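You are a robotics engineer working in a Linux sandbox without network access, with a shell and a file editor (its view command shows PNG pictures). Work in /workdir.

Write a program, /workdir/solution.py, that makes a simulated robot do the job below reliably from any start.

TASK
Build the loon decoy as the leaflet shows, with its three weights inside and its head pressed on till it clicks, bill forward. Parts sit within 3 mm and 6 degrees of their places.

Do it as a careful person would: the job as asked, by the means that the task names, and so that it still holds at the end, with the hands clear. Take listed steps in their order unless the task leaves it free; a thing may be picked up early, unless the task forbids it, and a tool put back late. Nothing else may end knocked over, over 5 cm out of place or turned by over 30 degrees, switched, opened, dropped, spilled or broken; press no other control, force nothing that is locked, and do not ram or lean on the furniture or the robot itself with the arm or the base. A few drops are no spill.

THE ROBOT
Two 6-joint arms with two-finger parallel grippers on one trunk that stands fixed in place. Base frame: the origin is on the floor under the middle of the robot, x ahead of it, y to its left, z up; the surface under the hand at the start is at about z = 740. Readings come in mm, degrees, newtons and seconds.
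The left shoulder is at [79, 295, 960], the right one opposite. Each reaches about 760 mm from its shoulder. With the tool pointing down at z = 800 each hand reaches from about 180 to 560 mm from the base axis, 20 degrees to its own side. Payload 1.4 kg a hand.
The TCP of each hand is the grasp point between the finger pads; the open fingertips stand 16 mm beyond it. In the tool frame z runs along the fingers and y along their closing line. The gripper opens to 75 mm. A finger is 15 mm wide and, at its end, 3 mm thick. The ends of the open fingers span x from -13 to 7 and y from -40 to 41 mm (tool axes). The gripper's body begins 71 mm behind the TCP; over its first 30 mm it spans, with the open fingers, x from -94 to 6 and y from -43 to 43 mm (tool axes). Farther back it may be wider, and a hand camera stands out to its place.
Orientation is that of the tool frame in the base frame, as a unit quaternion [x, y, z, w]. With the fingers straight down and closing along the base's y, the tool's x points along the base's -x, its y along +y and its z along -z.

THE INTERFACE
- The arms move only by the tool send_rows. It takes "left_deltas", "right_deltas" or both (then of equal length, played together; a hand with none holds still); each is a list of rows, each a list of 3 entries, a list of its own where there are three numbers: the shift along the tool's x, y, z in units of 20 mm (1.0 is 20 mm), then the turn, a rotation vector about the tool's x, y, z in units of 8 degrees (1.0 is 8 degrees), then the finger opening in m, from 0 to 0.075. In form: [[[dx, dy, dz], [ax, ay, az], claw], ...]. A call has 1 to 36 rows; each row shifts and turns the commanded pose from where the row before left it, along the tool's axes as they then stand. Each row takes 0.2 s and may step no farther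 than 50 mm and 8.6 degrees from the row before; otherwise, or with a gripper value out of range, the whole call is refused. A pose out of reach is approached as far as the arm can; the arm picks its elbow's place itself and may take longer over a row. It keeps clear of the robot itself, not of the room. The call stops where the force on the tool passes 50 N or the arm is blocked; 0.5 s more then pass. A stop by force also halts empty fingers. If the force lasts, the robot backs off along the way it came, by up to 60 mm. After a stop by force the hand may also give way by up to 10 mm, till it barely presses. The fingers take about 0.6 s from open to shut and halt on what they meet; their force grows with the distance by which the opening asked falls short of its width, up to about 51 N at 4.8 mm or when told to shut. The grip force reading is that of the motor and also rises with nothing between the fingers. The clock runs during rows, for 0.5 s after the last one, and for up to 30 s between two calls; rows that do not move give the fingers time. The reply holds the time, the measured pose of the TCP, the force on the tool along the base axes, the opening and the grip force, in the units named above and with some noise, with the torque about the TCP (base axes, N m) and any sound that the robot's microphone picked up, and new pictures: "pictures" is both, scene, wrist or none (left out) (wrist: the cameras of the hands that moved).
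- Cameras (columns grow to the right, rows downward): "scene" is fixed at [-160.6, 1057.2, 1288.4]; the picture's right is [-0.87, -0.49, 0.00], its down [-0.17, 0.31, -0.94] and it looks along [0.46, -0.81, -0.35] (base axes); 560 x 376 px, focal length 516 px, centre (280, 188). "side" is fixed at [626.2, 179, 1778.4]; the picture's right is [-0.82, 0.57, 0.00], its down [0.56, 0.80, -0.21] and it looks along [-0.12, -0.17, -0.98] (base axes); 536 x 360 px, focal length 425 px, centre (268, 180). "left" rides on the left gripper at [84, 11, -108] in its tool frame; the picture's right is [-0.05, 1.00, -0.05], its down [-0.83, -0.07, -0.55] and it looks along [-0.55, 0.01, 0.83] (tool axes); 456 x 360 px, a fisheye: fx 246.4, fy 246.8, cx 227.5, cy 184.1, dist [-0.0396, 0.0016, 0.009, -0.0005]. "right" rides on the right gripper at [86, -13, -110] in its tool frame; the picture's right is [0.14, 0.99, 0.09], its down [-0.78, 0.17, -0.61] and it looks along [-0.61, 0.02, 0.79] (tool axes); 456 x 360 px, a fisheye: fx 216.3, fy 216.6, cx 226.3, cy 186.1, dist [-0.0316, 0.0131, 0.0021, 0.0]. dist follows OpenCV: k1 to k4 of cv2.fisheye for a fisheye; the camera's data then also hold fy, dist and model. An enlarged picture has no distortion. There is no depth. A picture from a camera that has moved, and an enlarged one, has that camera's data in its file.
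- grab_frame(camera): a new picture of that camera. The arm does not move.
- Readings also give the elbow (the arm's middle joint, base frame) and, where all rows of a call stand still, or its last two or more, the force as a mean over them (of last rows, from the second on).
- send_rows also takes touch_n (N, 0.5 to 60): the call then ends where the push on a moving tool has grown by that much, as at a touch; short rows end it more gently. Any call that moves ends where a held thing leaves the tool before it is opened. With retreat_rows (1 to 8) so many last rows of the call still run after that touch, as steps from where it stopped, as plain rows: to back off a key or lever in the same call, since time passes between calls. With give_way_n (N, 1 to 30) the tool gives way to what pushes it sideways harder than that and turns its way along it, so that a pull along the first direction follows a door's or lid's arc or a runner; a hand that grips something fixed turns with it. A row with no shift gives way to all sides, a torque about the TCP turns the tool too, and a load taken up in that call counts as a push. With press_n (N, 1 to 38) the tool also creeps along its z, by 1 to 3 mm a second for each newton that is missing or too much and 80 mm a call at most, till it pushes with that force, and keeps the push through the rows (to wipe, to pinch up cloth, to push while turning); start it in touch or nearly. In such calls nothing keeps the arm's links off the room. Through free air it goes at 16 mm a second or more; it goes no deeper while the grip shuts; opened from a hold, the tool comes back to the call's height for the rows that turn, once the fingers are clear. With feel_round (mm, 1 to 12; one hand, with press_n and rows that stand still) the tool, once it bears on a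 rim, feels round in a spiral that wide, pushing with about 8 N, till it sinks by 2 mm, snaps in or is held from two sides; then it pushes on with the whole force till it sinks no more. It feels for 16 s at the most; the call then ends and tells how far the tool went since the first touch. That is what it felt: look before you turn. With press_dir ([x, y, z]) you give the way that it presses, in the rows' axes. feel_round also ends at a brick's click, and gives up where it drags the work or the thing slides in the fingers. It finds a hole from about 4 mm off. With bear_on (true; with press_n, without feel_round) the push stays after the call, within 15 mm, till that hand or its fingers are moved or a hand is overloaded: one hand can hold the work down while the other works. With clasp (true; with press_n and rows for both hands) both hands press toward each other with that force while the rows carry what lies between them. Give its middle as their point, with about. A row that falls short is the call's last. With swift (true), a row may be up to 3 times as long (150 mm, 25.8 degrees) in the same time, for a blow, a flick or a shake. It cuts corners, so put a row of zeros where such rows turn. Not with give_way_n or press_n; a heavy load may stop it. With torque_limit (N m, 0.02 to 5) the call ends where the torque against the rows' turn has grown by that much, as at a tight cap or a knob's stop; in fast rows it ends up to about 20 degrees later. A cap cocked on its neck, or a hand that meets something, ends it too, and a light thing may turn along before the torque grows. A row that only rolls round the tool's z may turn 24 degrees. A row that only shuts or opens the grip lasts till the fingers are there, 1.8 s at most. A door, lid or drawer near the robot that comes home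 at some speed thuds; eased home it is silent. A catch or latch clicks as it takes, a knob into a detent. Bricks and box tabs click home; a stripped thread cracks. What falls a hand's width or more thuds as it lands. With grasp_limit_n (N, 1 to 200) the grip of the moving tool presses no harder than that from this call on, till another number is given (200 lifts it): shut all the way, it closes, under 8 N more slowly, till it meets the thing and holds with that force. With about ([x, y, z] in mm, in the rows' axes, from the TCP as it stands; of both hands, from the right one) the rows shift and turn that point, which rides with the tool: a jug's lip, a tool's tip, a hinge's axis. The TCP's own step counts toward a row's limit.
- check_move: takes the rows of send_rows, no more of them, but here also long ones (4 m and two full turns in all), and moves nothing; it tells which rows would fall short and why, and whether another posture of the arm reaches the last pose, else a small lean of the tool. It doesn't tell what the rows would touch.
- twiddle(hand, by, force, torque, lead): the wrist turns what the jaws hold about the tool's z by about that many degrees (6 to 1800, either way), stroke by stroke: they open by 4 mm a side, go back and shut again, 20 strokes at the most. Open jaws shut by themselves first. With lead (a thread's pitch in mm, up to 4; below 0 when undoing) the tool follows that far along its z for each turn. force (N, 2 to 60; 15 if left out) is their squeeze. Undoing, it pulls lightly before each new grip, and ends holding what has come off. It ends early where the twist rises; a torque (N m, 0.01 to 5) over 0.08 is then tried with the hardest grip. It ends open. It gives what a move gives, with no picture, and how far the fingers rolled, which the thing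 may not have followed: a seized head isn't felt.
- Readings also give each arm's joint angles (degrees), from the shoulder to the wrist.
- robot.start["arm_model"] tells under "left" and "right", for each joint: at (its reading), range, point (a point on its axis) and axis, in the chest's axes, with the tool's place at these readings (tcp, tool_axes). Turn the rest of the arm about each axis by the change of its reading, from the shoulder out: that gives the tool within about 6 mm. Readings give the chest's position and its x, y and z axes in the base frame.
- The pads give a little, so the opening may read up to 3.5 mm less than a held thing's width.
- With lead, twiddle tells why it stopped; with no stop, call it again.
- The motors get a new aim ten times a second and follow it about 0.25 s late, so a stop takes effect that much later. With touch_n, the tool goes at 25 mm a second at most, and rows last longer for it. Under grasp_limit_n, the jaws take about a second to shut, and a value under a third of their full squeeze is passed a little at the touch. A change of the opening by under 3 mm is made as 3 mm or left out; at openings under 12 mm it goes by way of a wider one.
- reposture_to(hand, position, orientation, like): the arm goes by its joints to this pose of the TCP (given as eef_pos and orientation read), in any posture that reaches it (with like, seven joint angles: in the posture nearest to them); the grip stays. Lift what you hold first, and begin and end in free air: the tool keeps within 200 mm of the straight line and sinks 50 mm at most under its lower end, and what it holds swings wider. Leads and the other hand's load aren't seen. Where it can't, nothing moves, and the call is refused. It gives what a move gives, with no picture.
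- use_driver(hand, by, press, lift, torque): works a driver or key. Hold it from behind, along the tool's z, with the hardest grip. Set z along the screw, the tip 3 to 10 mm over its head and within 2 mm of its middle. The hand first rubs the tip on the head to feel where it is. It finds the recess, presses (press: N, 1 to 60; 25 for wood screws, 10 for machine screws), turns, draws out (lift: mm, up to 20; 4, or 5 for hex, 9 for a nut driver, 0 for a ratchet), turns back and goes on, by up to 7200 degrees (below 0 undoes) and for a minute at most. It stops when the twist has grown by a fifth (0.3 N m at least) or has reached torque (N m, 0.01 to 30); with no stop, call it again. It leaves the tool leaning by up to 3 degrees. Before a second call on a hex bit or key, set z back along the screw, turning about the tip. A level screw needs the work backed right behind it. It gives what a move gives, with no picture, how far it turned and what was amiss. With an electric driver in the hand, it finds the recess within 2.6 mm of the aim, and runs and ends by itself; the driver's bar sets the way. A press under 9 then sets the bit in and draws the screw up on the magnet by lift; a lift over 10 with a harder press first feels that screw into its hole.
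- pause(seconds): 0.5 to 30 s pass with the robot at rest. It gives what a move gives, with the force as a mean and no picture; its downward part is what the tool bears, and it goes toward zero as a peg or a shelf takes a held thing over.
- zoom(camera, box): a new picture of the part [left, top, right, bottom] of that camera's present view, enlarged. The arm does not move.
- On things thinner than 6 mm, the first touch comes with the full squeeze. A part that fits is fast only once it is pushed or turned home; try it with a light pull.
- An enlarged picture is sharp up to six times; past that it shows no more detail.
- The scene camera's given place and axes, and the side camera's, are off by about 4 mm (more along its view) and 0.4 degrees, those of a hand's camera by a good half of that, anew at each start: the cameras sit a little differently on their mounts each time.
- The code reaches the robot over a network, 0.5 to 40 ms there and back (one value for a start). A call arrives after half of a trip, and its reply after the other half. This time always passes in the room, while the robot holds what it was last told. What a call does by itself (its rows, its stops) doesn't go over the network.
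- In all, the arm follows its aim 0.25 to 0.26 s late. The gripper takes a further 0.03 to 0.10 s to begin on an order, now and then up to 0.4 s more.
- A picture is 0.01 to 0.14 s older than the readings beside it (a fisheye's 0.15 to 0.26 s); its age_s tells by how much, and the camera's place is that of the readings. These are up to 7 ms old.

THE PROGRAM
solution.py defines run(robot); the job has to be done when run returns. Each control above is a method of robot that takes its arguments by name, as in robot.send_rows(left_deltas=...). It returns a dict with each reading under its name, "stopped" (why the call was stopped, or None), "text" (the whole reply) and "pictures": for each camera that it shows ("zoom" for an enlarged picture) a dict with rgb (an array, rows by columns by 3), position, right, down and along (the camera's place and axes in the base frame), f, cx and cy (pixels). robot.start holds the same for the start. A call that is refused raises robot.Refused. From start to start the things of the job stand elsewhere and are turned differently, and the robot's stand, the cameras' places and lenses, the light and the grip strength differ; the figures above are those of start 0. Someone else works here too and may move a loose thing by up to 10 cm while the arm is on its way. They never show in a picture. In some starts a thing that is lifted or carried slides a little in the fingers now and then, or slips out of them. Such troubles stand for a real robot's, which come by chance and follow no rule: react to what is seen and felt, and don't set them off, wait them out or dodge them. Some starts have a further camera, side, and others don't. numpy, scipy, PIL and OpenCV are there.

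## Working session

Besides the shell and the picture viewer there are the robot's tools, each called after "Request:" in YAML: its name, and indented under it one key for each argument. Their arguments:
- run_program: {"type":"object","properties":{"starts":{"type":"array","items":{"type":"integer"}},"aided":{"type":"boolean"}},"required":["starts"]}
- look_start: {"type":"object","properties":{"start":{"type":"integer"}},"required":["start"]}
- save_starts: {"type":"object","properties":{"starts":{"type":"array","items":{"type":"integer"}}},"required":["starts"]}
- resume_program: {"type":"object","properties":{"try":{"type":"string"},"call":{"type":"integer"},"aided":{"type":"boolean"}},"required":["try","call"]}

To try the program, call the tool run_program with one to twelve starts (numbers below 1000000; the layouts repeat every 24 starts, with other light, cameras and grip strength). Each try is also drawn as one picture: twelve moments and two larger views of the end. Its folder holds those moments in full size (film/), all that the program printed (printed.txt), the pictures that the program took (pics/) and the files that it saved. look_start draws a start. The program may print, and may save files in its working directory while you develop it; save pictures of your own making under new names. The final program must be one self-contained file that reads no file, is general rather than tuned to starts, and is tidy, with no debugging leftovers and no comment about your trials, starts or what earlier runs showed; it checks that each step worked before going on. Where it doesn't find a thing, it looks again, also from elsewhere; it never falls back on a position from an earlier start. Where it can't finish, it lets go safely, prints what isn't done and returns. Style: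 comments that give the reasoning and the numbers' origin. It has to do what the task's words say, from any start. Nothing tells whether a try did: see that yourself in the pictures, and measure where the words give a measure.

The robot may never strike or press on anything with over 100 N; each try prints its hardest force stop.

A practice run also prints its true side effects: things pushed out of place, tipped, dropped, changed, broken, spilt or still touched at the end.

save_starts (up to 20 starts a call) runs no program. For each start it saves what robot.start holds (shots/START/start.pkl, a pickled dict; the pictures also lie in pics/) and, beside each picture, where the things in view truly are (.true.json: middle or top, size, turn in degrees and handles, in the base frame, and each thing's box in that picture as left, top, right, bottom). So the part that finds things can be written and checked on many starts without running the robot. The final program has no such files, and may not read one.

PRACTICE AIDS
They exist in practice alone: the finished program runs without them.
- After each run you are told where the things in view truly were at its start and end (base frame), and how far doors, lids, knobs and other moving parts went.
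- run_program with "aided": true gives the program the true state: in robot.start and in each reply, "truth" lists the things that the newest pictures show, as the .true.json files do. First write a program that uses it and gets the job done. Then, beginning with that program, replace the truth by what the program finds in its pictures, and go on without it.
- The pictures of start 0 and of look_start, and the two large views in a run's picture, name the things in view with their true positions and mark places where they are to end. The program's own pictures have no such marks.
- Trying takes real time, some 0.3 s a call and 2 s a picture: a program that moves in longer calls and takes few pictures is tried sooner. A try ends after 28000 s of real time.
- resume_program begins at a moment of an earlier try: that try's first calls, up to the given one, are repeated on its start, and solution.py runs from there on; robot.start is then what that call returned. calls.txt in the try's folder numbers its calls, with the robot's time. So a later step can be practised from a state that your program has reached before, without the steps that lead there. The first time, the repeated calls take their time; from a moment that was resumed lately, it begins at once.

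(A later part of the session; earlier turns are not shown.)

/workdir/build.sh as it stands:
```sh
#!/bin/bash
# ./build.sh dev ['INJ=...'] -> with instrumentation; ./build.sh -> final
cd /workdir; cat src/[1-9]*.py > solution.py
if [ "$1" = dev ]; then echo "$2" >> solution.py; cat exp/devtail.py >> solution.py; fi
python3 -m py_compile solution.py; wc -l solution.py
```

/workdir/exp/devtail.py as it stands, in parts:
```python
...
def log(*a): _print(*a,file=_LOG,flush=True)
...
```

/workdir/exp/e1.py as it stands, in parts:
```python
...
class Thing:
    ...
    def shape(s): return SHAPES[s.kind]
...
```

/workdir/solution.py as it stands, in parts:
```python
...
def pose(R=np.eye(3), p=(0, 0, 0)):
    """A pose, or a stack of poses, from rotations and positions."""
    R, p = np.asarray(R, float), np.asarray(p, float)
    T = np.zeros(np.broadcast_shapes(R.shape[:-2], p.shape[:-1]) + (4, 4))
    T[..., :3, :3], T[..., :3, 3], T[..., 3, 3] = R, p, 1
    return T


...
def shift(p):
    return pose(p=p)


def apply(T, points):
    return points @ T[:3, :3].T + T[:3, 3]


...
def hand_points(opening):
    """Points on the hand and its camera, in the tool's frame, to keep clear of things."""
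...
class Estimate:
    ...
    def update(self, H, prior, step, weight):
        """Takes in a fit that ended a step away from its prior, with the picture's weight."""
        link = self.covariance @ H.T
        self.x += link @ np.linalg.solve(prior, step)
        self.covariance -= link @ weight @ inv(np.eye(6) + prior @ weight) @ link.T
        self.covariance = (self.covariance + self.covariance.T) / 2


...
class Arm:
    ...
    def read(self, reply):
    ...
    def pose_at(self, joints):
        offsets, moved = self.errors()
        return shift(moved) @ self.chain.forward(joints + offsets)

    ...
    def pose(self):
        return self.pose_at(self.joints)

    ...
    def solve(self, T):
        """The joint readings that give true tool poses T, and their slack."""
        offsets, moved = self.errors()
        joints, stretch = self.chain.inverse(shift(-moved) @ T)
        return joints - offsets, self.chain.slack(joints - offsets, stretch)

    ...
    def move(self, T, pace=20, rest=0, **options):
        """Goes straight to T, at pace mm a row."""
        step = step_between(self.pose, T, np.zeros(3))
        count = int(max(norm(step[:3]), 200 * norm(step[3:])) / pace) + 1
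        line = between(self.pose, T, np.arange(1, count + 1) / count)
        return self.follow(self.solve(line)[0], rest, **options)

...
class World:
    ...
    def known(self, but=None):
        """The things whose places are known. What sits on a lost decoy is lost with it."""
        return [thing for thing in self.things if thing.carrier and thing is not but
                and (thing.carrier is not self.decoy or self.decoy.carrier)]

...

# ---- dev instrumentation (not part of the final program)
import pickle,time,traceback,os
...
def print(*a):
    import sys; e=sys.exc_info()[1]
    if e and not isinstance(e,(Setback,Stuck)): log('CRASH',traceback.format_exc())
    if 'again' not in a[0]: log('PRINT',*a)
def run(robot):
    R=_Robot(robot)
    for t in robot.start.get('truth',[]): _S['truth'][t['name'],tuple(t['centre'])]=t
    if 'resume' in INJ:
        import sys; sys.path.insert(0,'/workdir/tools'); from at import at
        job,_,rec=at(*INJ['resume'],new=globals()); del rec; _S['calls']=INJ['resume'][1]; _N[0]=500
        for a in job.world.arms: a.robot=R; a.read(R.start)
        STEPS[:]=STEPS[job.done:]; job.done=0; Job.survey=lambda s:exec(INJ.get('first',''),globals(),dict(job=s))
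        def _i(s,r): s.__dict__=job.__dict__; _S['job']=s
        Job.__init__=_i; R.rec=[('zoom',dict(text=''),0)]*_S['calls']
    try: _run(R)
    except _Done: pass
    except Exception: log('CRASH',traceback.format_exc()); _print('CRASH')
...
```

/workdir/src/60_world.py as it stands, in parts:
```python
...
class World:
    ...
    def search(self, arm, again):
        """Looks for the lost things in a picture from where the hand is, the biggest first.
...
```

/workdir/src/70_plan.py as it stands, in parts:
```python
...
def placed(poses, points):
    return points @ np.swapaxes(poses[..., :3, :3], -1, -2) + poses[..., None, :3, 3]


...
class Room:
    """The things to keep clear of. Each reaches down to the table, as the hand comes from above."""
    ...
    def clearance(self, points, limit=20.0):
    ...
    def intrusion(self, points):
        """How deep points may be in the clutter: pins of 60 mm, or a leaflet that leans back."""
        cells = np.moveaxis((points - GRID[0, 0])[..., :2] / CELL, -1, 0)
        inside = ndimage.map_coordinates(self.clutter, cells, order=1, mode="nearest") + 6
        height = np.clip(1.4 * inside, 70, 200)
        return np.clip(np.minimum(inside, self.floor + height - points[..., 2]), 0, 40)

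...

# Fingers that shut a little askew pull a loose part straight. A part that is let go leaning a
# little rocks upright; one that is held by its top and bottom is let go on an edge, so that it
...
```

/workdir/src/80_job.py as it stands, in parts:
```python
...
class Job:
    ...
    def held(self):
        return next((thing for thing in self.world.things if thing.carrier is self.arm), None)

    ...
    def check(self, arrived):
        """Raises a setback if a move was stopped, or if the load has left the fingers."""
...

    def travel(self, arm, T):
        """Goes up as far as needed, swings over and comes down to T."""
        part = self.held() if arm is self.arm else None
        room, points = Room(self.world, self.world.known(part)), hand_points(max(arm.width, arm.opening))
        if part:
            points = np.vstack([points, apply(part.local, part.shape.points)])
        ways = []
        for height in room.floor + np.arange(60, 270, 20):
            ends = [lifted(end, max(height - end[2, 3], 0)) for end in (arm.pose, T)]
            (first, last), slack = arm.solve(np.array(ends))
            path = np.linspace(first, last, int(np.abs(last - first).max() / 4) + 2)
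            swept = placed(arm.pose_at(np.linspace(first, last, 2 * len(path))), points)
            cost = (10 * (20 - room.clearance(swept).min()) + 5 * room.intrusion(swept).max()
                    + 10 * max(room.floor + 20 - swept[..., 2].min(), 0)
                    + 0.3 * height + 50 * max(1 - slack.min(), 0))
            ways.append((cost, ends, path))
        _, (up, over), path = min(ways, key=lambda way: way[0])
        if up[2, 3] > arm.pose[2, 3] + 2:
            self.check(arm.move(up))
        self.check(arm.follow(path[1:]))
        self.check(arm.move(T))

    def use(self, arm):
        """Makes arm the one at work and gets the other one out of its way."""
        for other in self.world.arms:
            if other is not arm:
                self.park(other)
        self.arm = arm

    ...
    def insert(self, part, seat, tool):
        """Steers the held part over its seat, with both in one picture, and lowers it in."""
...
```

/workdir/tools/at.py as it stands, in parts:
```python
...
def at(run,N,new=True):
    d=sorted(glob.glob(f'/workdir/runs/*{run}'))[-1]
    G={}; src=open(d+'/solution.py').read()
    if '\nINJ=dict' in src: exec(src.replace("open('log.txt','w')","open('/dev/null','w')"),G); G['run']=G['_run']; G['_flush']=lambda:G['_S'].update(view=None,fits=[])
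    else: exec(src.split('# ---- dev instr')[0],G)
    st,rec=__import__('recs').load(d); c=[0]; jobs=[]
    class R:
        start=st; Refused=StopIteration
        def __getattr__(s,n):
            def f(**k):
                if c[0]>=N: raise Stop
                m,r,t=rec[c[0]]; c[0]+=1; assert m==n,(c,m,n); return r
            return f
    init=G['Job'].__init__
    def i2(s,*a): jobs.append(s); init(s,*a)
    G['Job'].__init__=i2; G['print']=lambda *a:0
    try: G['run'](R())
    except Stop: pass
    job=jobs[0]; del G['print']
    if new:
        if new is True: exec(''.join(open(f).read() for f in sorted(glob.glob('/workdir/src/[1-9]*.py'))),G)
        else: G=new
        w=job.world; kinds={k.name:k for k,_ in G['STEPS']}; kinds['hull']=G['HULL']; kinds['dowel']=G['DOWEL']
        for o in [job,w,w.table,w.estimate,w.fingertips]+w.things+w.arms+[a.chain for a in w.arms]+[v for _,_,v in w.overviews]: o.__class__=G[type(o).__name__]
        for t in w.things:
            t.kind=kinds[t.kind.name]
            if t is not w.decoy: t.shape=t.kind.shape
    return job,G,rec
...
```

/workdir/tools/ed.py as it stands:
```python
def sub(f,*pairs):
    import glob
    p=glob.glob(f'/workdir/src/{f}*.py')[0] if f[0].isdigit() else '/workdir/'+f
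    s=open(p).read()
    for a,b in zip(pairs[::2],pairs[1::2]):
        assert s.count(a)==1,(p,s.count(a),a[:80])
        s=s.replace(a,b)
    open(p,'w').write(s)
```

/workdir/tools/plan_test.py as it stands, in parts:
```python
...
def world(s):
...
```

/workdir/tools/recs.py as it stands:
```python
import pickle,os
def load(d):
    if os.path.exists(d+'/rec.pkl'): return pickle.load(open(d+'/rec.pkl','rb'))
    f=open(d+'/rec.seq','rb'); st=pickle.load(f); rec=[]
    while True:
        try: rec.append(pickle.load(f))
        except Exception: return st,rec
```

```bash
cd /workdir && python3 - <<'E'
exec(open('tools/ed.py').read())
s=open('src/80_job.py').read()
a=s.index('    def travel(self, arm, T):'); b=s.index('    def use(self, arm):')
s=s[:a]+'''    def travel(self, arm, T):
        """Goes up as far as needed, swings over and comes down to T."""
        path = plan_swing(self.world, arm, self.held() if arm is self.arm else None, T)
        up = arm.pose_at(path[0])
        if up[2, 3] > arm.pose[2, 3] + 2:
            self.check(arm.move(up))
        self.check(arm.follow(path[1:]))
        self.check(arm.move(T))

'''+s[b:]
open('src/80_job.py','w').write(s)
sub('70','''# Fingers that shut a little askew''','''def raised(arm, tools, height):
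    """The joint readings for tool poses lifted to a height, or as near it as the arm reaches."""
    shares = np.linspace(0, 1, 9)[:, None]
    lifts = shares * np.maximum(height - tools[:, 2, 3], 0)
    joints, slack = arm.solve(shift(lifts[..., None] * Z) @ tools)
    return joints[(shares * (slack > 2)).argmax(0), np.arange(len(tools))]


def plan_swing(world, arm, load, goal):
    """Joint readings that take the hand and its load from above its place to above a goal."""
    room, points = Room(world, world.known(load)), hand_points(max(arm.width, arm.opening))
    if load:
        points = np.vstack([points, apply(load.local, load.shape.points)])
    ways = []
    for height in room.floor + np.arange(60, 270, 20):
        first, last = raised(arm, np.array([arm.pose, goal]), height)
        line = np.linspace(first, last, int(np.abs(last - first).max() / 4) + 2)
        path = raised(arm, arm.pose_at(line), height)
        swept = placed(arm.pose_at(np.vstack([path, (path[1:] + path[:-1]) / 2])), points)
        lowest = min(room.clearance(swept).min(), swept[..., 2].min() - room.floor)
        ways.append((5 * room.intrusion(swept).max() - 10 * lowest + 0.3 * height, path))
    return min(ways, key=lambda way: way[0])[1]


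# Fingers that shut a little askew''')
E
cat > tools/trav.py <<'E'
import sys,time,glob; sys.path.insert(0,'/workdir/tools')
import numpy as np, recs
d=sorted(glob.glob(f'/workdir/runs/*{sys.argv[1]}'))[-1]
G={}; exec(open(d+'/solution.py').read().split('# ---- dev instr')[0],G)
s=open('/workdir/src/70_plan.py').read(); exec(s[s.index('def raised'):s.index('# Fingers that shut')],G)
st,rec=recs.load(d); c=[0]
class Stop(BaseException): pass
class R:
    start=st; Refused=StopIteration
    def __getattr__(s,n):
        def f(**k):
            if c[0]>=len(rec): raise Stop
            m,r,t=rec[c[0]]; c[0]+=1; assert m==n; return r
        return f
globals().update({k:G[k] for k in('Room','hand_points','apply','placed')})
tv=G['Job'].travel; fo=G['Arm'].follow; S={}; out=[]
def ev(arm,path):
    p=np.array([np.interp(np.linspace(0,len(path)-1,6*len(path)),np.arange(len(path)),x) for x in path.T]).T
    T=arm.pose_at(p); sw=placed(T,S['pts']); return round(S['room'].clearance(sw).min()),round(S['room'].intrusion(sw).max()),round(T[:,2,3].max()-S['room'].floor),round(arm.solve(T)[1].min()),len(path)
def travel(s,arm,T):
    part=s.held() if arm is s.arm else None
    pts=hand_points(max(arm.width,arm.opening))
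    if part: pts=np.vstack([pts,apply(part.local,part.shape.points)])
    t=time.process_time(); p=G['plan_swing'](s.world,arm,part,T); t=time.process_time()-t
    S.update(pts=pts,room=Room(s.world,s.world.known(part))); S['new']=(c[0],part and part.kind.name,ev(arm,p),round(t,2))
    tv(s,arm,T)
def follow(a,path,*x,**k):
    if sys._getframe(1).f_code.co_name=='travel':
        o=ev(a,sys._getframe(1).f_locals['path']); out.append((o,S['new'][2]))
        if min(o[0],S['new'][2][0])<14 or max(o[1],S['new'][2][1])>0 or abs(o[2]-S['new'][2][2])>25: print(' old',o,'new',S['new'])
    return fo(a,path,*x,**k)
G['Job'].travel=travel; G['Arm'].follow=follow; G['print']=lambda *a:0
try: G['run'](R())
except Stop: pass
print(sys.argv[1],c[0],len(rec),len(out),np.mean(out,0).round(1).tolist())
E
export OMP_NUM_THREADS=1; (python3 tools/trav.py 044_start233; python3 tools/trav.py 044_start230) > /tmp/a.txt 2>&1 & (python3 tools/trav.py 044_start239;python3 tools/trav.py 044_start231) > /tmp/b.txt 2>&1; wait; cat /tmp/a.txt /tmp/b.txt
```

```text
 old (-2, 0, 146, 6, 31) new (350, 'back', (20, 0, 160, 2, 31), 0.09)
044_start233 600 600 41 [[19.4, 0.0, 186.6, 11.8, 21.6], [20.0, 0.0, 186.5, 11.9, 21.6]]
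044_start230 569 569 46 [[20.0, 0.0, 207.4, 15.4, 22.6], [20.0, 0.0, 206.9, 15.5, 22.6]]
044_start239 596 596 50 [[20.0, 0.0, 193.8, 15.1, 20.3], [20.0, 0.0, 193.0, 15.3, 20.3]]
044_start231 511 511 36 [[19.9, 0.0, 182.5, 14.4, 21.6], [20.0, 0.0, 182.5, 14.4, 21.6]]
```

```bash
cd /workdir && ./build.sh dev && cd /tmp/sm && python3 /workdir/tools/smoke.py 2>&1 | tail -1; df -h /workdir | tail -1; du -sh /workdir/runs
```

```text
2124 solution.py
FOUND wing+ FOUND hull FOUND collar FOUND weight FOUND dowel FOUND dowel FOUND dowel 
/dev/vda        252G   15G   67G  18% /
13G	/workdir/runs
```

Request:
run_program:
  starts: [233,240,241,242,243,244,245,246,247,248,249]
  aided: true

```text
start 233: the program ran to its end; ended at 791 s after 578 calls; force stops 0; side effects: none; picture: runs/045_start233/film.png
truly, at the start (base frame, mm): decoy hull middle [422.0, -27.0, 779.0], turned -158.0 degrees; decoy wing middle [550.0, 198.0, 753.0], turned -86.0 degrees; decoy wing middle [469.0, 163.0, 753.0], turned -85.0 degrees; ballast weight middle [334.0, -277.0, 754.0], turned 32.0 degrees; ballast weight middle [570.0, -283.0, 754.0], turned 66.0 degrees; ballast weight middle [359.0, -213.0, 754.0], turned -49.0 degrees; decoy back middle [662.0, 154.0, 763.0], turned -67.0 degrees; decoy tail middle [598.0, -40.0, 753.0], turned 103.0 degrees; striped collar middle [582.0, -180.0, 749.0], turned -3.0 degrees; decoy head middle [467.0, -385.0, 754.0], turned 71.0 degrees; reel rung middle [451.0, 380.0, 771.0], turned -130.0 degrees; reel rung middle [486.0, 500.0, 771.0], turned -78.0 degrees; reel rung middle [506.0, 359.0, 771.0], turned -54.0 degrees; reel wall plate middle [454.0, 638.0, 804.0], turned -97.0 degrees; reel rung middle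 [564.0, 516.0, 771.0], turned -93.0 degrees; reel knob middle [645.0, 454.0, 751.0], turned -71.0 degrees
truly, at the end (base frame, mm): decoy hull middle [431.0, -29.0, 779.0], turned -159.0 degrees; decoy wing middle [429.0, -71.0, 793.0], turned -160.0 degrees; decoy wing middle [402.0, 2.0, 793.0], turned -160.0 degrees; ballast weight middle [393.0, -43.0, 782.0], turned -173.0 degrees; ballast weight middle [464.0, -17.0, 782.0], turned -124.0 degrees; ballast weight middle [429.0, -30.0, 782.0], turned 0.0 degrees; decoy back middle [428.0, -29.0, 803.0], turned 20.0 degrees; decoy tail middle [325.0, -68.0, 793.0], turned -161.0 degrees; striped collar middle [520.0, 5.0, 789.0], turned 152.0 degrees; decoy head middle [549.0, 17.0, 832.0], turned -157.0 degrees; reel wall plate middle [454.0, 638.0, 804.0], turned -97.0 degrees; reel rung middle [486.0, 500.0, 771.0], turned -78.0 degrees; reel rung middle [451.0, 380.0, 771.0], turned -130.0 degrees
JUDGE OK [] n9 worst 1.7 snap True done 9

start 240: the program ran to its end; ended at 701 s after 547 calls; force stops 0; side effects: none; picture: runs/045_start240/film.png
truly, at the start (base frame, mm): decoy hull middle [494.0, 25.0, 779.0], turned -78.0 degrees; decoy wing middle [533.0, 248.0, 753.0], turned -87.0 degrees; decoy wing middle [456.0, 269.0, 753.0], turned -89.0 degrees; ballast weight middle [661.0, -61.0, 754.0], turned -153.0 degrees; ballast weight middle [394.0, -62.0, 754.0], turned 166.0 degrees; ballast weight middle [437.0, -219.0, 754.0], turned -114.0 degrees; decoy back middle [642.0, 107.0, 763.0], turned 110.0 degrees; decoy tail middle [330.0, 114.0, 753.0], turned -16.0 degrees; striped collar middle [384.0, 23.0, 748.0], turned 132.0 degrees; decoy head middle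 [650.0, -184.0, 754.0], turned -126.0 degrees; reel rung middle [416.0, 420.0, 771.0], turned -91.0 degrees; reel rung middle [500.0, 391.0, 771.0], turned -50.0 degrees; reel rung middle [395.0, 483.0, 771.0], turned -94.0 degrees; reel rung middle [514.0, 474.0, 771.0], turned -99.0 degrees
truly, at the end (base frame, mm): decoy hull middle [495.0, 24.0, 779.0], turned -78.0 degrees; decoy wing middle [536.0, 17.0, 793.0], turned -79.0 degrees; decoy wing middle [461.0, 1.0, 793.0], turned -78.0 degrees; ballast weight middle [496.0, 22.0, 782.0], turned -83.0 degrees; ballast weight middle [489.0, 59.0, 782.0], turned -46.0 degrees; decoy back middle [496.0, 21.0, 803.0], turned 102.0 degrees; decoy tail middle [518.0, -86.0, 793.0], turned -79.0 degrees; striped collar middle [476.0, 117.0, 789.0], turned 141.0 degrees; decoy head middle [469.0, 148.0, 831.0], turned -78.0 degrees; reel rung middle [395.0, 483.0, 771.0], turned -94.0 degrees; reel rung middle [416.0, 420.0, 771.0], turned -91.0 degrees; reel wall plate middle [488.0, 653.0, 804.0], turned -84.0 degrees
JUDGE OK [] n9 worst 1.6 snap True done 9

start 241: the program ran to its end; ended at 578 s after 428 calls; force stops 0; side effects: none; picture: runs/045_start241/film.png
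truly, at the start (base frame, mm): decoy hull middle [369.0, -114.0, 783.0], turned -141.0 degrees; decoy wing middle [530.0, 161.0, 757.0], turned -86.0 degrees; decoy wing middle [409.0, 121.0, 757.0], turned -99.0 degrees; ballast weight middle [570.0, -338.0, 758.0], turned -172.0 degrees; ballast weight middle [600.0, -277.0, 758.0], turned -68.0 degrees; ballast weight middle [283.0, -308.0, 758.0], turned -86.0 degrees; decoy back middle [615.0, -21.0, 767.0], turned -109.0 degrees; decoy tail middle [581.0, -170.0, 757.0], turned 102.0 degrees; striped collar middle [245.0, -444.0, 753.0], turned 154.0 degrees; decoy head middle [506.0, -440.0, 758.0], turned 0.0 degrees; reel rung middle [432.0, 388.0, 775.0], turned -107.0 degrees; reel rung middle [457.0, 352.0, 775.0], turned -144.0 degrees; reel wall plate middle [507.0, 504.0, 808.0], turned -111.0 degrees; reel rung middle [597.0, 355.0, 775.0], turned -64.0 degrees; reel rung middle [587.0, 244.0, 775.0], turned -110.0 degrees; axle spacer middle [653.0, 450.0, 752.0], turned -111.0 degrees
truly, at the end (base frame, mm): decoy hull middle [370.0, -113.0, 783.0], turned -141.0 degrees; decoy wing middle [383.0, -153.0, 797.0], turned -140.0 degrees; decoy wing middle [333.0, -93.0, 797.0], turned -141.0 degrees; ballast weight middle [339.0, -139.0, 786.0], turned -29.0 degrees; ballast weight middle [368.0, -115.0, 786.0], turned -89.0 degrees; ballast weight middle [398.0, -91.0, 786.0], turned 179.0 degrees; decoy back middle [368.0, -114.0, 807.0], turned -140.0 degrees; decoy tail middle [283.0, -185.0, 797.0], turned -141.0 degrees; striped collar middle [443.0, -54.0, 793.0], turned -167.0 degrees; decoy head middle [468.0, -33.0, 835.0], turned -141.0 degrees; reel rung middle [432.0, 388.0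, 775.0], turned -107.0 degrees; reel rung middle [457.0, 352.0, 775.0], turned -144.0 degrees; reel wall plate middle [507.0, 504.0, 808.0], turned -111.0 degrees
JUDGE OK [] n9 worst 1.4 snap True done 9

start 242: the program ran to its end; ended at 692 s after 514 calls; force stops 0; side effects: none; picture: runs/045_start242/film.png
truly, at the start (base frame, mm): decoy hull middle [506.0, -66.0, 770.0], turned -71.0 degrees; decoy wing middle [487.0, 207.0, 744.0], turned -81.0 degrees; decoy wing middle [346.0, 190.0, 744.0], turned -109.0 degrees; ballast weight middle [334.0, -357.0, 745.0], turned 9.0 degrees; ballast weight middle [316.0, -90.0, 745.0], turned 4.0 degrees; ballast weight middle [642.0, -205.0, 745.0], turned -109.0 degrees; decoy back middle [591.0, 188.0, 754.0], turned 125.0 degrees; decoy tail middle [623.0, -12.0, 744.0], turned -114.0 degrees; striped collar middle [344.0, -182.0, 740.0], turned -23.0 degrees; decoy head middle [580.0, -402.0, 745.0], turned 149.0 degrees; reel rung middle [371.0, 360.0, 762.0], turned -80.0 degrees; reel rung middle [432.0, 364.0, 762.0], turned -31.0 degrees; reel rung middle [377.0, 481.0, 762.0], turned -98.0 degrees; reel knob middle [549.0, 399.0, 742.0], turned -46.0 degrees; reel rung middle [523.0, 451.0, 762.0], turned -103.0 degrees
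truly, at the end (base frame, mm): decoy hull middle [507.0, -66.0, 770.0], turned -72.0 degrees; decoy wing middle [549.0, -69.0, 784.0], turned -72.0 degrees; decoy wing middle [474.0, -93.0, 784.0], turned -72.0 degrees; ballast weight middle [519.0, -104.0, 773.0], turned 158.0 degrees; ballast weight middle [495.0, -32.0, 773.0], turned -39.0 degrees; ballast weight middle [507.0, -68.0, 773.0], turned -2.0 degrees; decoy back middle [507.0, -68.0, 794.0], turned 108.0 degrees; decoy tail middle [542.0, -173.0, 784.0], turned -72.0 degrees; striped collar middle [477.0, 24.0, 780.0], turned -5.0 degrees; decoy head middle [467.0, 54.0, 823.0], turned -72.0 degrees; reel rung middle [377.0, 481.0, 762.0], turned -98.0 degrees; reel rung middle [371.0, 360.0, 762.0], turned -80.0 degrees; reel wall plate middle [441.0, 602.0, 795.0], turned -76.0 degrees; reel rung middle [432.0, 364.0, 762.0], turned -31.0 degrees
JUDGE OK [] n9 worst 1.1 snap True done 9

start 243: the program ran to its end; ended at 762 s after 563 calls; force stops 0; side effects: none; picture: runs/045_start243/film.png
truly, at the start (base frame, mm): decoy hull middle [507.0, -28.0, 775.0], turned -76.0 degrees; decoy wing middle [506.0, 272.0, 748.0], turned -81.0 degrees; decoy wing middle [344.0, 127.0, 748.0], turned -68.0 degrees; ballast weight middle [327.0, -53.0, 750.0], turned -71.0 degrees; ballast weight middle [389.0, -337.0, 750.0], turned -48.0 degrees; ballast weight middle [419.0, -265.0, 750.0], turned -39.0 degrees; decoy back middle [567.0, 332.0, 759.0], turned -92.0 degrees; decoy tail middle [647.0, 45.0, 748.0], turned -122.0 degrees; striped collar middle [405.0, -131.0, 744.0], turned 30.0 degrees; decoy head middle [520.0, -294.0, 749.0], turned 44.0 degrees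; reel rung middle [426.0, 365.0, 766.0], turned -130.0 degrees; reel rung middle [362.0, 410.0, 766.0], turned -140.0 degrees; reel rung middle [415.0, 417.0, 766.0], turned -114.0 degrees; reel rung middle [443.0, 456.0, 766.0], turned -104.0 degrees
truly, at the end (base frame, mm): decoy hull middle [508.0, -29.0, 775.0], turned -76.0 degrees; decoy wing middle [549.0, -34.0, 788.0], turned -76.0 degrees; decoy wing middle [474.0, -53.0, 788.0], turned -77.0 degrees; ballast weight middle [499.0, 6.0, 778.0], turned -67.0 degrees; ballast weight middle [517.0, -68.0, 778.0], turned 148.0 degrees; ballast weight middle [509.0, -30.0, 778.0], turned -72.0 degrees; decoy back middle [509.0, -30.0, 799.0], turned 104.0 degrees; decoy tail middle [534.0, -138.0, 788.0], turned -76.0 degrees; striped collar middle [485.0, 64.0, 784.0], turned 18.0 degrees; decoy head middle [478.0, 94.0, 827.0], turned -76.0 degrees; reel rung middle [362.0, 410.0, 766.0], turned -140.0 degrees; reel rung middle [415.0, 417.0, 766.0], turned -114.0 degrees; reel wall plate middle [431.0, 609.0, 799.0], turned -113.0 degrees; reel rung middle [443.0, 456.0, 766.0], turned -104.0 degrees; reel rung middle [426.0, 365.0, 766.0], turned -130.0 degrees
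JUDGE OK [] n9 worst 1.2 snap True done 9

start 244: the program ran to its end; ended at 741 s after 561 calls; force stops 0; side effects: none; picture: runs/045_start244/film.png
truly, at the start (base frame, mm): decoy hull middle [514.0, -112.0, 776.0], turned -78.0 degrees; decoy wing middle [590.0, 114.0, 750.0], turned -97.0 degrees; decoy wing middle [515.0, 191.0, 750.0], turned -76.0 degrees; ballast weight middle [370.0, -109.0, 751.0], turned 44.0 degrees; ballast weight middle [499.0, -405.0, 751.0], turned -107.0 degrees; ballast weight middle [442.0, -358.0, 751.0], turned 125.0 degrees; decoy back middle [356.0, 90.0, 760.0], turned -90.0 degrees; decoy tail middle [621.0, -133.0, 750.0], turned -106.0 degrees; striped collar middle [525.0, -350.0, 745.0], turned 139.0 degrees; decoy head middle [344.0, -288.0, 751.0], turned 27.0 degrees; reel rung middle [365.0, 357.0, 768.0], turned -86.0 degrees; reel rung middle [361.0, 474.0, 768.0], turned -69.0 degrees; reel rung middle [476.0, 333.0, 768.0], turned -109.0 degrees; reel rung middle [526.0, 465.0, 768.0], turned -143.0 degrees; reel wall plate middle [409.0, 617.0, 801.0], turned -34.0 degrees; reel knob middle [545.0, 397.0, 748.0], turned -41.0 degrees
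truly, at the end (base frame, mm): decoy hull middle [485.0, -110.0, 776.0], turned -77.0 degrees; decoy wing middle [527.0, -117.0, 790.0], turned -77.0 degrees; decoy wing middle [451.0, -134.0, 790.0], turned -78.0 degrees; ballast weight middle [478.0, -75.0, 779.0], turned -65.0 degrees; ballast weight middle [494.0, -149.0, 779.0], turned -129.0 degrees; ballast weight middle [486.0, -112.0, 779.0], turned 92.0 degrees; decoy back middle [487.0, -112.0, 800.0], turned -77.0 degrees; decoy tail middle [510.0, -220.0, 790.0], turned -77.0 degrees; striped collar middle [464.0, -18.0, 785.0], turned 36.0 degrees; decoy head middle [457.0, 13.0, 829.0], turned -77.0 degrees; reel rung middle [361.0, 474.0, 768.0], turned -69.0 degrees; reel wall plate middle [409.0, 617.0, 801.0], turned -34.0 degrees; reel rung middle [365.0, 357.0, 768.0], turned -86.0 degrees; pegged disc middle [421.0, 782.0, 752.0], turned -88.0 degrees
JUDGE OK [] n9 worst 1.8 snap True done 9

start 245: the program ran to its end; ended at 709 s after 568 calls; force stops 0; side effects: none; picture: runs/045_start245/film.png
truly, at the start (base frame, mm): decoy hull middle [502.0, -134.0, 772.0], turned -117.0 degrees; decoy wing middle [598.0, 103.0, 745.0], turned -91.0 degrees; decoy wing middle [501.0, 98.0, 745.0], turned -99.0 degrees; ballast weight middle [197.0, -406.0, 747.0], turned -148.0 degrees; ballast weight middle [277.0, -151.0, 747.0], turned 175.0 degrees; ballast weight middle [619.0, -365.0, 747.0], turned 180.0 degrees; decoy back middle [400.0, 70.0, 756.0], turned -68.0 degrees; decoy tail middle [641.0, -172.0, 745.0], turned 167.0 degrees; striped collar middle [484.0, -511.0, 741.0], turned -77.0 degrees; decoy head middle [513.0, -432.0, 746.0], turned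 169.0 degrees; reel rung middle [563.0, 365.0, 763.0], turned -116.0 degrees; reel rung middle [533.0, 255.0, 763.0], turned -156.0 degrees; reel rung middle [613.0, 371.0, 763.0], turned -129.0 degrees; reel rung middle [629.0, 205.0, 763.0], turned -102.0 degrees
truly, at the end (base frame, mm): decoy hull middle [502.0, -133.0, 772.0], turned -117.0 degrees; decoy wing middle [529.0, -166.0, 785.0], turned -117.0 degrees; decoy wing middle [460.0, -130.0, 785.0], turned -118.0 degrees; ballast weight middle [501.0, -136.0, 775.0], turned -64.0 degrees; ballast weight middle [518.0, -102.0, 775.0], turned -105.0 degrees; ballast weight middle [484.0, -169.0, 775.0], turned -177.0 degrees; decoy back middle [502.0, -137.0, 796.0], turned -117.0 degrees; decoy tail middle [450.0, -233.0, 785.0], turned -117.0 degrees; striped collar middle [545.0, -49.0, 781.0], turned -44.0 degrees; decoy head middle [561.0, -22.0, 825.0], turned -120.0 degrees
JUDGE OK [] n9 worst 2.5 snap True done 9

start 246: the program ran to its end; ended at 550 s after 458 calls; force stops 0; side effects: none; picture: runs/045_start246/film.png
truly, at the start (base frame, mm): decoy hull middle [474.0, -246.0, 772.0], turned -120.0 degrees; decoy wing middle [567.0, -19.0, 746.0], turned -82.0 degrees; decoy wing middle [379.0, 66.0, 746.0], turned -128.0 degrees; ballast weight middle [604.0, -358.0, 747.0], turned 165.0 degrees; ballast weight middle [330.0, -309.0, 747.0], turned -53.0 degrees; ballast weight middle [274.0, -274.0, 747.0], turned 126.0 degrees; decoy back middle [648.0, -65.0, 756.0], turned 77.0 degrees; decoy tail middle [484.0, -488.0, 746.0], turned -22.0 degrees; striped collar middle [325.0, -171.0, 742.0], turned 115.0 degrees; decoy head middle [260.0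, -398.0, 747.0], turned -32.0 degrees; reel rung middle [437.0, 311.0, 764.0], turned -145.0 degrees; reel rung middle [552.0, 307.0, 764.0], turned -149.0 degrees; reel rung middle [536.0, 262.0, 764.0], turned -160.0 degrees; reel wall plate middle [603.0, 466.0, 797.0], turned -138.0 degrees; reel rung middle [594.0, 187.0, 764.0], turned -108.0 degrees; pegged disc middle [594.0, 629.0, 749.0], turned -102.0 degrees
truly, at the end (base frame, mm): decoy hull middle [474.0, -246.0, 772.0], turned -120.0 degrees; decoy wing middle [500.0, -279.0, 786.0], turned -120.0 degrees; decoy wing middle [433.0, -240.0, 786.0], turned -120.0 degrees; ballast weight middle [474.0, -248.0, 775.0], turned 120.0 degrees; ballast weight middle [454.0, -281.0, 775.0], turned 65.0 degrees; ballast weight middle [492.0, -215.0, 775.0], turned 111.0 degrees; decoy back middle [473.0, -248.0, 796.0], turned 60.0 degrees; decoy tail middle [418.0, -343.0, 786.0], turned -119.0 degrees; striped collar middle [522.0, -164.0, 782.0], turned 129.0 degrees; decoy head middle [538.0, -136.0, 824.0], turned -120.0 degrees
JUDGE OK [] n9 worst 2.1 snap True done 9

start 247: the program ran to its end; ended at 746 s after 524 calls; force stops 0; side effects: none; picture: runs/045_start247/film.png
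truly, at the start (base frame, mm): decoy hull middle [549.0, -244.0, 779.0], turned -98.0 degrees; decoy wing middle [654.0, -52.0, 753.0], turned -144.0 degrees; decoy wing middle [456.0, -45.0, 753.0], turned -105.0 degrees; ballast weight middle [335.0, -245.0, 754.0], turned -49.0 degrees; ballast weight middle [406.0, -294.0, 754.0], turned 134.0 degrees; ballast weight middle [484.0, -452.0, 754.0], turned -115.0 degrees; decoy back middle [657.0, -263.0, 763.0], turned -82.0 degrees; decoy tail middle [384.0, -172.0, 753.0], turned 151.0 degrees; striped collar middle [250.0, -460.0, 748.0], turned 112.0 degrees; decoy head middle [567.0, -557.0, 754.0], turned 72.0 degrees; reel rung middle [548.0, 269.0, 771.0], turned -104.0 degrees
truly, at the end (base frame, mm): decoy hull middle [490.0, -246.0, 779.0], turned -95.0 degrees; decoy wing middle [527.0, -265.0, 793.0], turned -95.0 degrees; decoy wing middle [450.0, -258.0, 793.0], turned -95.0 degrees; ballast weight middle [493.0, -210.0, 782.0], turned 18.0 degrees; ballast weight middle [486.0, -286.0, 782.0], turned 133.0 degrees; ballast weight middle [490.0, -248.0, 782.0], turned -166.0 degrees; decoy back middle [490.0, -248.0, 803.0], turned -95.0 degrees; decoy tail middle [480.0, -358.0, 793.0], turned -95.0 degrees; striped collar middle [498.0, -152.0, 789.0], turned -59.0 degrees; decoy head middle [501.0, -120.0, 831.0], turned -95.0 degrees
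JUDGE OK [] n9 worst 1.0 snap True done 9

start 248: the program ran to its end; ended at 567 s after 444 calls; force stops 0; side effects: none; picture: runs/045_start248/film.png
truly, at the start (base frame, mm): decoy hull middle [429.0, -210.0, 784.0], turned -98.0 degrees; decoy wing middle [494.0, 46.0, 758.0], turned -96.0 degrees; decoy wing middle [398.0, 79.0, 758.0], turned -91.0 degrees; ballast weight middle [586.0, -322.0, 759.0], turned -155.0 degrees; ballast weight middle [464.0, -371.0, 759.0], turned -154.0 degrees; ballast weight middle [406.0, -489.0, 759.0], turned 0.0 degrees; decoy back middle [578.0, -186.0, 768.0], turned -99.0 degrees; decoy tail middle [334.0, -82.0, 758.0], turned 53.0 degrees; striped collar middle [312.0, -262.0, 754.0], turned 107.0 degrees; decoy head middle [309.0, -409.0, 759.0], turned 21.0 degrees; reel rung middle [416.0, 286.0, 776.0], turned -142.0 degrees
truly, at the end (base frame, mm): decoy hull middle [431.0, -209.0, 784.0], turned -97.0 degrees; decoy wing middle [468.0, -229.0, 798.0], turned -97.0 degrees; decoy wing middle [390.0, -220.0, 798.0], turned -98.0 degrees; ballast weight middle [431.0, -211.0, 787.0], turned -174.0 degrees; ballast weight middle [436.0, -174.0, 787.0], turned -104.0 degrees; ballast weight middle [425.0, -249.0, 787.0], turned 61.0 degrees; decoy back middle [430.0, -212.0, 808.0], turned -98.0 degrees; decoy tail middle [416.0, -321.0, 798.0], turned -98.0 degrees; striped collar middle [443.0, -114.0, 794.0], turned 77.0 degrees; decoy head middle [447.0, -83.0, 836.0], turned -97.0 degrees
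JUDGE OK [] n9 worst 1.4 snap True done 9

start 249: the program ran to its end; ended at 909 s after 636 calls; force stops 0; side effects: none; picture: runs/045_start249/film.png
truly, at the start (base frame, mm): decoy hull middle [479.0, -218.0, 783.0], turned -170.0 degrees; decoy wing middle [525.0, 96.0, 757.0], turned -95.0 degrees; decoy wing middle [340.0, 125.0, 757.0], turned -109.0 degrees; ballast weight middle [400.0, -357.0, 758.0], turned 104.0 degrees; ballast weight middle [537.0, -525.0, 758.0], turned 26.0 degrees; ballast weight middle [504.0, -395.0, 758.0], turned -22.0 degrees; decoy back middle [590.0, 164.0, 767.0], turned -102.0 degrees; decoy tail middle [643.0, -445.0, 757.0], turned -156.0 degrees; striped collar middle [643.0, -11.0, 753.0], turned 15.0 degrees; decoy head middle [244.0, -456.0, 758.0], turned -94.0 degrees; reel rung middle [480.0, 392.0, 775.0], turned -84.0 degrees; reel rung middle [418.0, 261.0, 775.0], turned -129.0 degrees; reel rung middle [484.0, 329.0, 775.0], turned -130.0 degrees; reel wall plate middle [467.0, 548.0, 808.0], turned -67.0 degrees; reel rung middle [490.0, 263.0, 775.0], turned -143.0 degrees; pegged disc middle [488.0, 706.0, 760.0], turned -93.0 degrees
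truly, at the end (base frame, mm): decoy hull middle [480.0, -217.0, 783.0], turned -170.0 degrees; decoy wing middle [472.0, -258.0, 797.0], turned -171.0 degrees; decoy wing middle [459.0, -182.0, 797.0], turned -171.0 degrees; ballast weight middle [441.0, -224.0, 786.0], turned 102.0 degrees; ballast weight middle [479.0, -218.0, 786.0], turned 167.0 degrees; ballast weight middle [516.0, -212.0, 786.0], turned 113.0 degrees; decoy back middle [478.0, -217.0, 807.0], turned -170.0 degrees; decoy tail middle [370.0, -236.0, 797.0], turned -170.0 degrees; striped collar middle [574.0, -201.0, 793.0], turned 91.0 degrees; decoy head middle [605.0, -197.0, 835.0], turned -171.0 degrees; reel wall plate middle [467.0, 548.0, 808.0], turned -67.0 degrees; reel rung middle [480.0, 392.0, 775.0], turned -84.0 degrees
JUDGE OK [] n9 worst 2.1 snap True done 9
```

```bash
cd /workdir && python3 tools/sum.py 045; awk '/ADVANCE head/{f=1} f' runs/045_start245/log.txt | tail -32 | cut -c1-150; grep -h TRUTH runs/045_start24[569]/log.txt
```

```text
045/233 wi:PI+ wi:PI+ we:PI+ we:PI+ we:P!LPI+ ta:PDPI+ ba:PI-B!LPI+ co:PDPI+ he:PDPDPI+ | hy2/0 | OK 1.7
      weight isn't where it was [c216]; back isn't properly in  [c359]
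045/240 wi:PI+ wi:PI+ we:PI+ we:P!LPDPI+ we:PI+ ta:PI+ ba:PI-+ co:PI+ he:PDPDPI- | hy0/1 | OK 1.6
      weight slipped  [c200]
045/241 wi:PDPI+ wi:PI+ we:PI+ we:PI+ we:PI+ ta:PI+ ba:PI+ co:PI+ he:PDPDPI+ | hy0/1 | OK 1.4
045/242 wi:PI+ wi:PI+ we:PI+ we:PI+ we:PI+ ta:SLPDPI+ ba:PI+ co:PI+ he:PDPDPI+ | hy0/1 | OK 1.1
045/243 wi:PI+ wi:PI+ we:PI++ we:PI+ we:PI+ ta:SLPDPI+ ba:P!LPI+ co:PI+ he:P!LPDPI- | hy0/0 | OK 1.2
      back slipped  [c383]; head slipped  [c482]
045/244 wi:TPDPI+ wi:PDPI+ we:PI+ we:PI+ we:PI+ ta:PDPI+ ba:PI+ co:PI+ he:PDPDPI+ | hy0/1 | OK 1.8
045/245 wi:PDPI+ wi:PDPI+ we:P!LPDPI+ we:PDPI+ we:PI+ ta:SLPI+ ba:PI+ co:PI+ he:PDPI- | hy-3/1 | OK 2.5
      weight isn't where it was [c202]
045/246 wi:PDPI+ wi:PI+ we:PI+ we:PI+ we:PI+ ta:PI+ ba:PDPI+ co:PI+ he:PDPI+ | hy0/1 | OK 2.1
045/247 wi:SLP!PDPI+ wi:PI+ we:PI+ we:PI+ we:PI+ ta:PI+ ba:TSLPI+ co:PI+ he:PDPDPI+ | hy0/1 | OK 1.0
      wing+ lies otherwise than planned for [c87]
045/248 wi:PI+ wi:PI+ we:PI+ we:PI+ we:PI+ ta:PI+ ba:PI+ co:PI+ he:PDPDPI+ | hy0/1 | OK 1.4
045/249 wi:P!LPDP!LP!LPDLPDLPI+ wi:PI+ we:PI!LPDPI+ we:PI+ we:PI+ ta:P!PI+ ba:PDPI+ co:PDPI+ he:PDPI+ | hy-1/0 | OK 2.1
      wing+ slipped  [c84]; wing+ slipped  [c132]; wing+ isn't where it was [c144]; weight slipped  [c285]; tail lies otherwise than planned for [c424]
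    reach True [0.2 1.5 1.5] in hull [330.4 -55.9   3.7] F [-1.5, 1.0, 4.9]
      k162 head mm0 sup 0.94 sh 0.88 sur 1.7 [ 9.1 -0.1  0.6] [-0.1  0.2  0.1]
      k163 head mm0 sup 0.93 sh 0.89 sur 2.3 [1.3 1.4 0.7] [ 0.1  0.2 -0.2]
ADVANCE head [c518 cpu67]
  pick right [ 297. -406.  735.] yaw -150 tilt 0 | tool [ 293. -409.  763.] yaw 27 tilt 26 roll 7 pad [ 0.  0. 16.] slack 36 [c518 cpu67]
      k164 tips mm8 sup 0.86 sh 0.88 sur 0.3 [ 0.1  0.  -0. ] [ 0.1 -0.  -0. ]
      k164 head mm0 sup 0.92 sh 1.00 sur 1.5 [ 0.9  1.6 -1. ] [-0.1 -0.3 -0. ]
      k165 head mm0 sup 0.90 sh 1.00 sur 1.5 [ 0.7  0.4 -0.6] [-0.3 -0.1 -0. ]
    reach True [-0.9  0.1  0.8] F [-0.9, -0.4, 1.3]
      k166 head mm0 sup 0.77 sh 0.54 sur 1.0 [-2.   0.5 -2.4] [ 0.  -1.2 -0.6]
      k166 head mm20 sup 0.79 sh 0.54 sur 1.0 [-2.   0.5 -2.4] [ 0.1 -1.3 -0.6]
      k166 head mm20L sup 0.79 sh 0.52 sur 0.4 [-2.1  0.8 -2.4] [ 0.1 -1.  -1.2]
      k167 head mm0 sup 0.79 sh 0.53 sur 1.0 [-0.9 -0.6 -1.9] [-0.  -1.3  1.5]
    width 38.1
  insert tool [543. -53. 818.] yaw 62 tilt 26 slack 31 [c531 cpu67]
      k168 head mm0 sup 0.79 sh 0.53 sur 0.7 [-0.9 -0.  -0.3] [ 0.  0. -0.]
      k168 hull mm0 sup 0.81 sh 0.54 sur 1.5 [-0.6  1.4  0.6] [-0.1  0.5 -0. ]
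      k169 head mm0 sup 0.78 sh 0.53 sur 0.6 [-0.7 -0.  -0.3] [ 0.   0.1 -0.1]
      k169 hull mm0 sup 0.84 sh 0.49 sur 0.9 [-0.1  0.2  0.6] [-0.   0.3  0.1]
    reach False [-1.1 -0.1  5.6] in hull [-94.5  -0.9  61.1] F [-3.8, -2.2, 8.6]
      k170 hull mm0 sup 0.91 sh 0.39 sur 1.7 [ 0.4 -1.3 -1.5] [ 0.1  0.  -0.3]
      k170 head mm0 sup 0.76 sh 0.44 sur 0.5 [-0.5  0.  -0.3] [ 0.   0.1 -0.1]
    ! heard: snap
  PRESS [10, 14, 18, '*19', 23, 27, 29, 17]
ADVANCE head [c560 cpu68]
      k171 hull mm0 sup 0.81 sh 0.38 sur 2.8 [-1.5  0.2  2.3] [0.2 0.2 0.5]
      k171 head mm0 sup 0.84 sh 0.94 sur 1.4 [-0.3  1.5  1.8] [-0.1  1.5 -2.7]
    misfit 0.83
  SEATED head [-0.6 -0.   1.2] [c561 cpu68]
TRUTH wing [17 39 40] 0/0; wing [ 16 -39  40] -1/0; weig [ 3  0 28] 53/0; weig [-35   0  28] 12/0; weig [40  0 28] -60/0; back [ 4  2 40] 0/0; tail [1
JUDGE OK [] n9 worst 2.5 snap True done 9
END done 9 [c566 cpu68] pics 171
TRUTH wing [17 39 40] 0/0; wing [ 16 -39  40] -1/0; weig [ 3  0 28] 53/0; weig [-35   0  28] 12/0; weig [40  0 28] -60/0; back [ 4  2 40] 0/0; tail [113  -1  40] 0/0; coll [-94   0  40] 73/1; head [-126    2   56] -3/1
TRUTH wing [16 39 40] 0/0; wing [ 15 -39  40] 0/0; weig [ 2  1 28] -120/0; weig [40  0 28] -175/0; weig [-36   0  28] -129/0; back [ 2  0 40] -180/0; tail [112   0  40] 1/0; coll [-95   1  40] -111/0; head [-127    0   54] 0/1
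TRUTH wing [15 39 40] -1/0; wing [ 15 -38  40] -1/0; weig [40  0 28] -88/0; weig [ 1  1 28] -23/0; weig [-36   1  28] -77/180; back [ 2  0 40] 0/0; tail [112   0  40] 0/0; coll [-95   1  40] -99/0; head [-127    2   56] -1/0
```

```bash
cd /workdir && cat > tools/hy.py <<'E'
import sys,glob,re; sys.path.insert(0,'/workdir/tools')
import recs,numpy as np
for d in sorted(sum((glob.glob('/workdir/runs/'+a+'*') for a in sys.argv[1:]),[])):
    L=open(d+'/log.txt').read().split('\n'); i=max(k for k,l in enumerate(L) if l.startswith('  pick')); c=int(re.search(r'\[c(\d+)',L[i])[1])
    st,rec=recs.load(d); s=L[i].split()[1]
    seq=[]
    for n,r,t in rec[c:]:
        if n=='zoom': continue
        h=[x for x in t if 'head' in x['name']]; u=[x for x in t if 'hull' in x['name']]
        if h: seq.append((r[s+'_grasp_force']>20 and r[s+'_grip_width']>20,h[0]['yaw'],u[0]['yaw'] if u else np.nan))
    g=[k for k,x in enumerate(seq) if x[0]]; w=lambda a:(a+180)%360-180
    j=min(k for k in range(i,len(L)) if 'reach' in L[k]); e=min(k for k in range(i,len(L)) if 'PRESS' in L[k] or 'ADVANCE' in L[k])
    fit=[float(re.findall(r'(-?[\d.]+) *\]$',l)[0]) for l in L[j:e] if ' head mm0' in l]; sh=re.search(r'sh (\S+)',L[j+1])
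    fin=[float(re.findall(r'(-?[\d.]+) *\]$',l)[0]) for l in L[e:] if ' head mm0' in l]
    print(d[-12:],re.search(r'yaw (\S+)',L[i])[1],re.search(r'tool.*(yaw.*) pad',L[i])[1],'| true',[int(x[1]) for x in seq[g[0]-1:g[0]+2]],'rel',[int(w(x[1]-x[2])) for x in (seq[g[0]+6],seq[g[-1]-8],seq[g[-1]],seq[-1]) if x[2]==x[2]],sh and sh[1],fit[:4],fin[-1:])
E
python3 tools/hy.py 044 045
```

```text
044_start230 -145 yaw -145 tilt 0 roll 0 | true [-144, -144, -144] rel [0, 0, -1, -1] 0.68 [-0.0, 0.0, 0.1, 0.1] [0.2]
044_start231 -149 yaw 31 tilt 0 roll -0 | true [-149, -150, -150] rel [-1, -1, -1, -1] 0.30 [0.5, -0.1, 0.0, 0.2] [-0.7]
044_start232 -2 yaw -2 tilt 0 roll 0 | true [-2, -2, -2] rel [0, 0, 1, 1] 0.74 [0.0, -0.1, -0.0, -0.0] [0.2]
044_start233 -154 yaw 36 tilt 20 roll -0 | true [-154, -154, -154] rel [-6, -6, -6, -6] 0.42 [-3.8, -1.5, -1.8, -0.4] [-3.3]
044_start234 -180 yaw 0 tilt 25 roll -0 | true [-179, -179, -179] rel [0, -1, -1, 0] 0.38 [-0.1, 0.2, -0.1, 0.0] [-0.7]
044_start235 -120 yaw -120 tilt 0 roll -0 | true [-120, -121, -121] rel [0, 0, 0, 0] 0.73 [-0.0, -0.1, -0.1, -0.1] [-1.0]
044_start236 -1 yaw -1 tilt 0 roll 0 | true [-1, -1, -1] rel [1, 0, 0, 0] 0.73 [-0.3, -0.1, -0.1, -0.1] [-0.0]
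044_start237 -121 yaw 59 tilt 0 roll 0 | true [-120, -121, -121] rel [0, 0, 0, 0] 0.32 [-0.2, -0.3, -0.1, -0.3] [-0.0]
044_start238 -180 yaw 0 tilt 20 roll 0 | true [-179, -179, -180] rel [0, 0, 0, 0] 0.37 [0.0, 0.5, 0.4, 0.4] [0.5]
044_start239 -1 yaw -1 tilt 0 roll 0 | true [-1, 0, 0] rel [0, 0, 0, 0] 0.70 [0.2, -0.1, -0.1, -0.1] [-0.5]
045_start233 179 yaw -1 tilt 30 roll 0 | true [180, -180, -180] rel [3, 2, 2, 2] 0.53 [-0.9, 0.0, -0.6, -0.3] [2.4]
045_start240 -0 yaw -0 tilt 5 roll 0 | true [0, 1, 1] rel [0, 0, 0, 0] 0.69 [0.6, -0.1, -0.1, -0.1] [1.0]
045_start241 -151 yaw 29 tilt 5 roll -0 | true [-150, -150, -150] rel [0, 0, 0, 0] 0.37 [0.5, 0.2, 0.3, 0.2] [-0.3]
045_start242 -155 yaw -155 tilt 10 roll -0 | true [-154, -154, -154] rel [1, 0, 0, 0] 0.70 [0.5, -0.1, -0.1, -0.2] [0.1]
045_start243 -151 yaw -151 tilt 10 roll 0 | true [-151, -151, -151] rel [0, 0, 0, 0] 0.66 [0.1, 0.1, 0.0, 0.0] [0.3]
045_start244 -2 yaw -2 tilt 10 roll -0 | true [-2, -2, -2] rel [0, 0, 0, 0] 0.75 [0.3, 0.0, 0.0, -0.0] [-0.3]
045_start245 -150 yaw 27 tilt 26 roll 7 | true [-150, -152, -152] rel [-3, -3, -3, -3] 0.54 [-0.6, 1.5, -0.0, -0.1] [-2.7]
045_start246 -122 yaw 58 tilt 10 roll -0 | true [-121, -121, -121] rel [0, 0, 0, 0] 0.33 [-0.1, -0.2, 0.0, -0.0] [0.4]
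045_start247 -26 yaw 154 tilt 5 roll -0 | true [-26, -26, -26] rel [0, 0, 0, 0] 0.35 [-0.5, -0.2, -0.1, -0.3] [0.3]
045_start248 -30 yaw 150 tilt 0 roll 0 | true [-30, -29, -29] rel [0, 0, 0, 0] 0.33 [0.4, 0.1, 0.0, -0.1] [0.3]
045_start249 178 yaw -2 tilt 15 roll -0 | true [179, 179, 179] rel [0, -1, -1, -1] 0.38 [0.0, -0.2, -0.0, -0.1] [-1.0]
```

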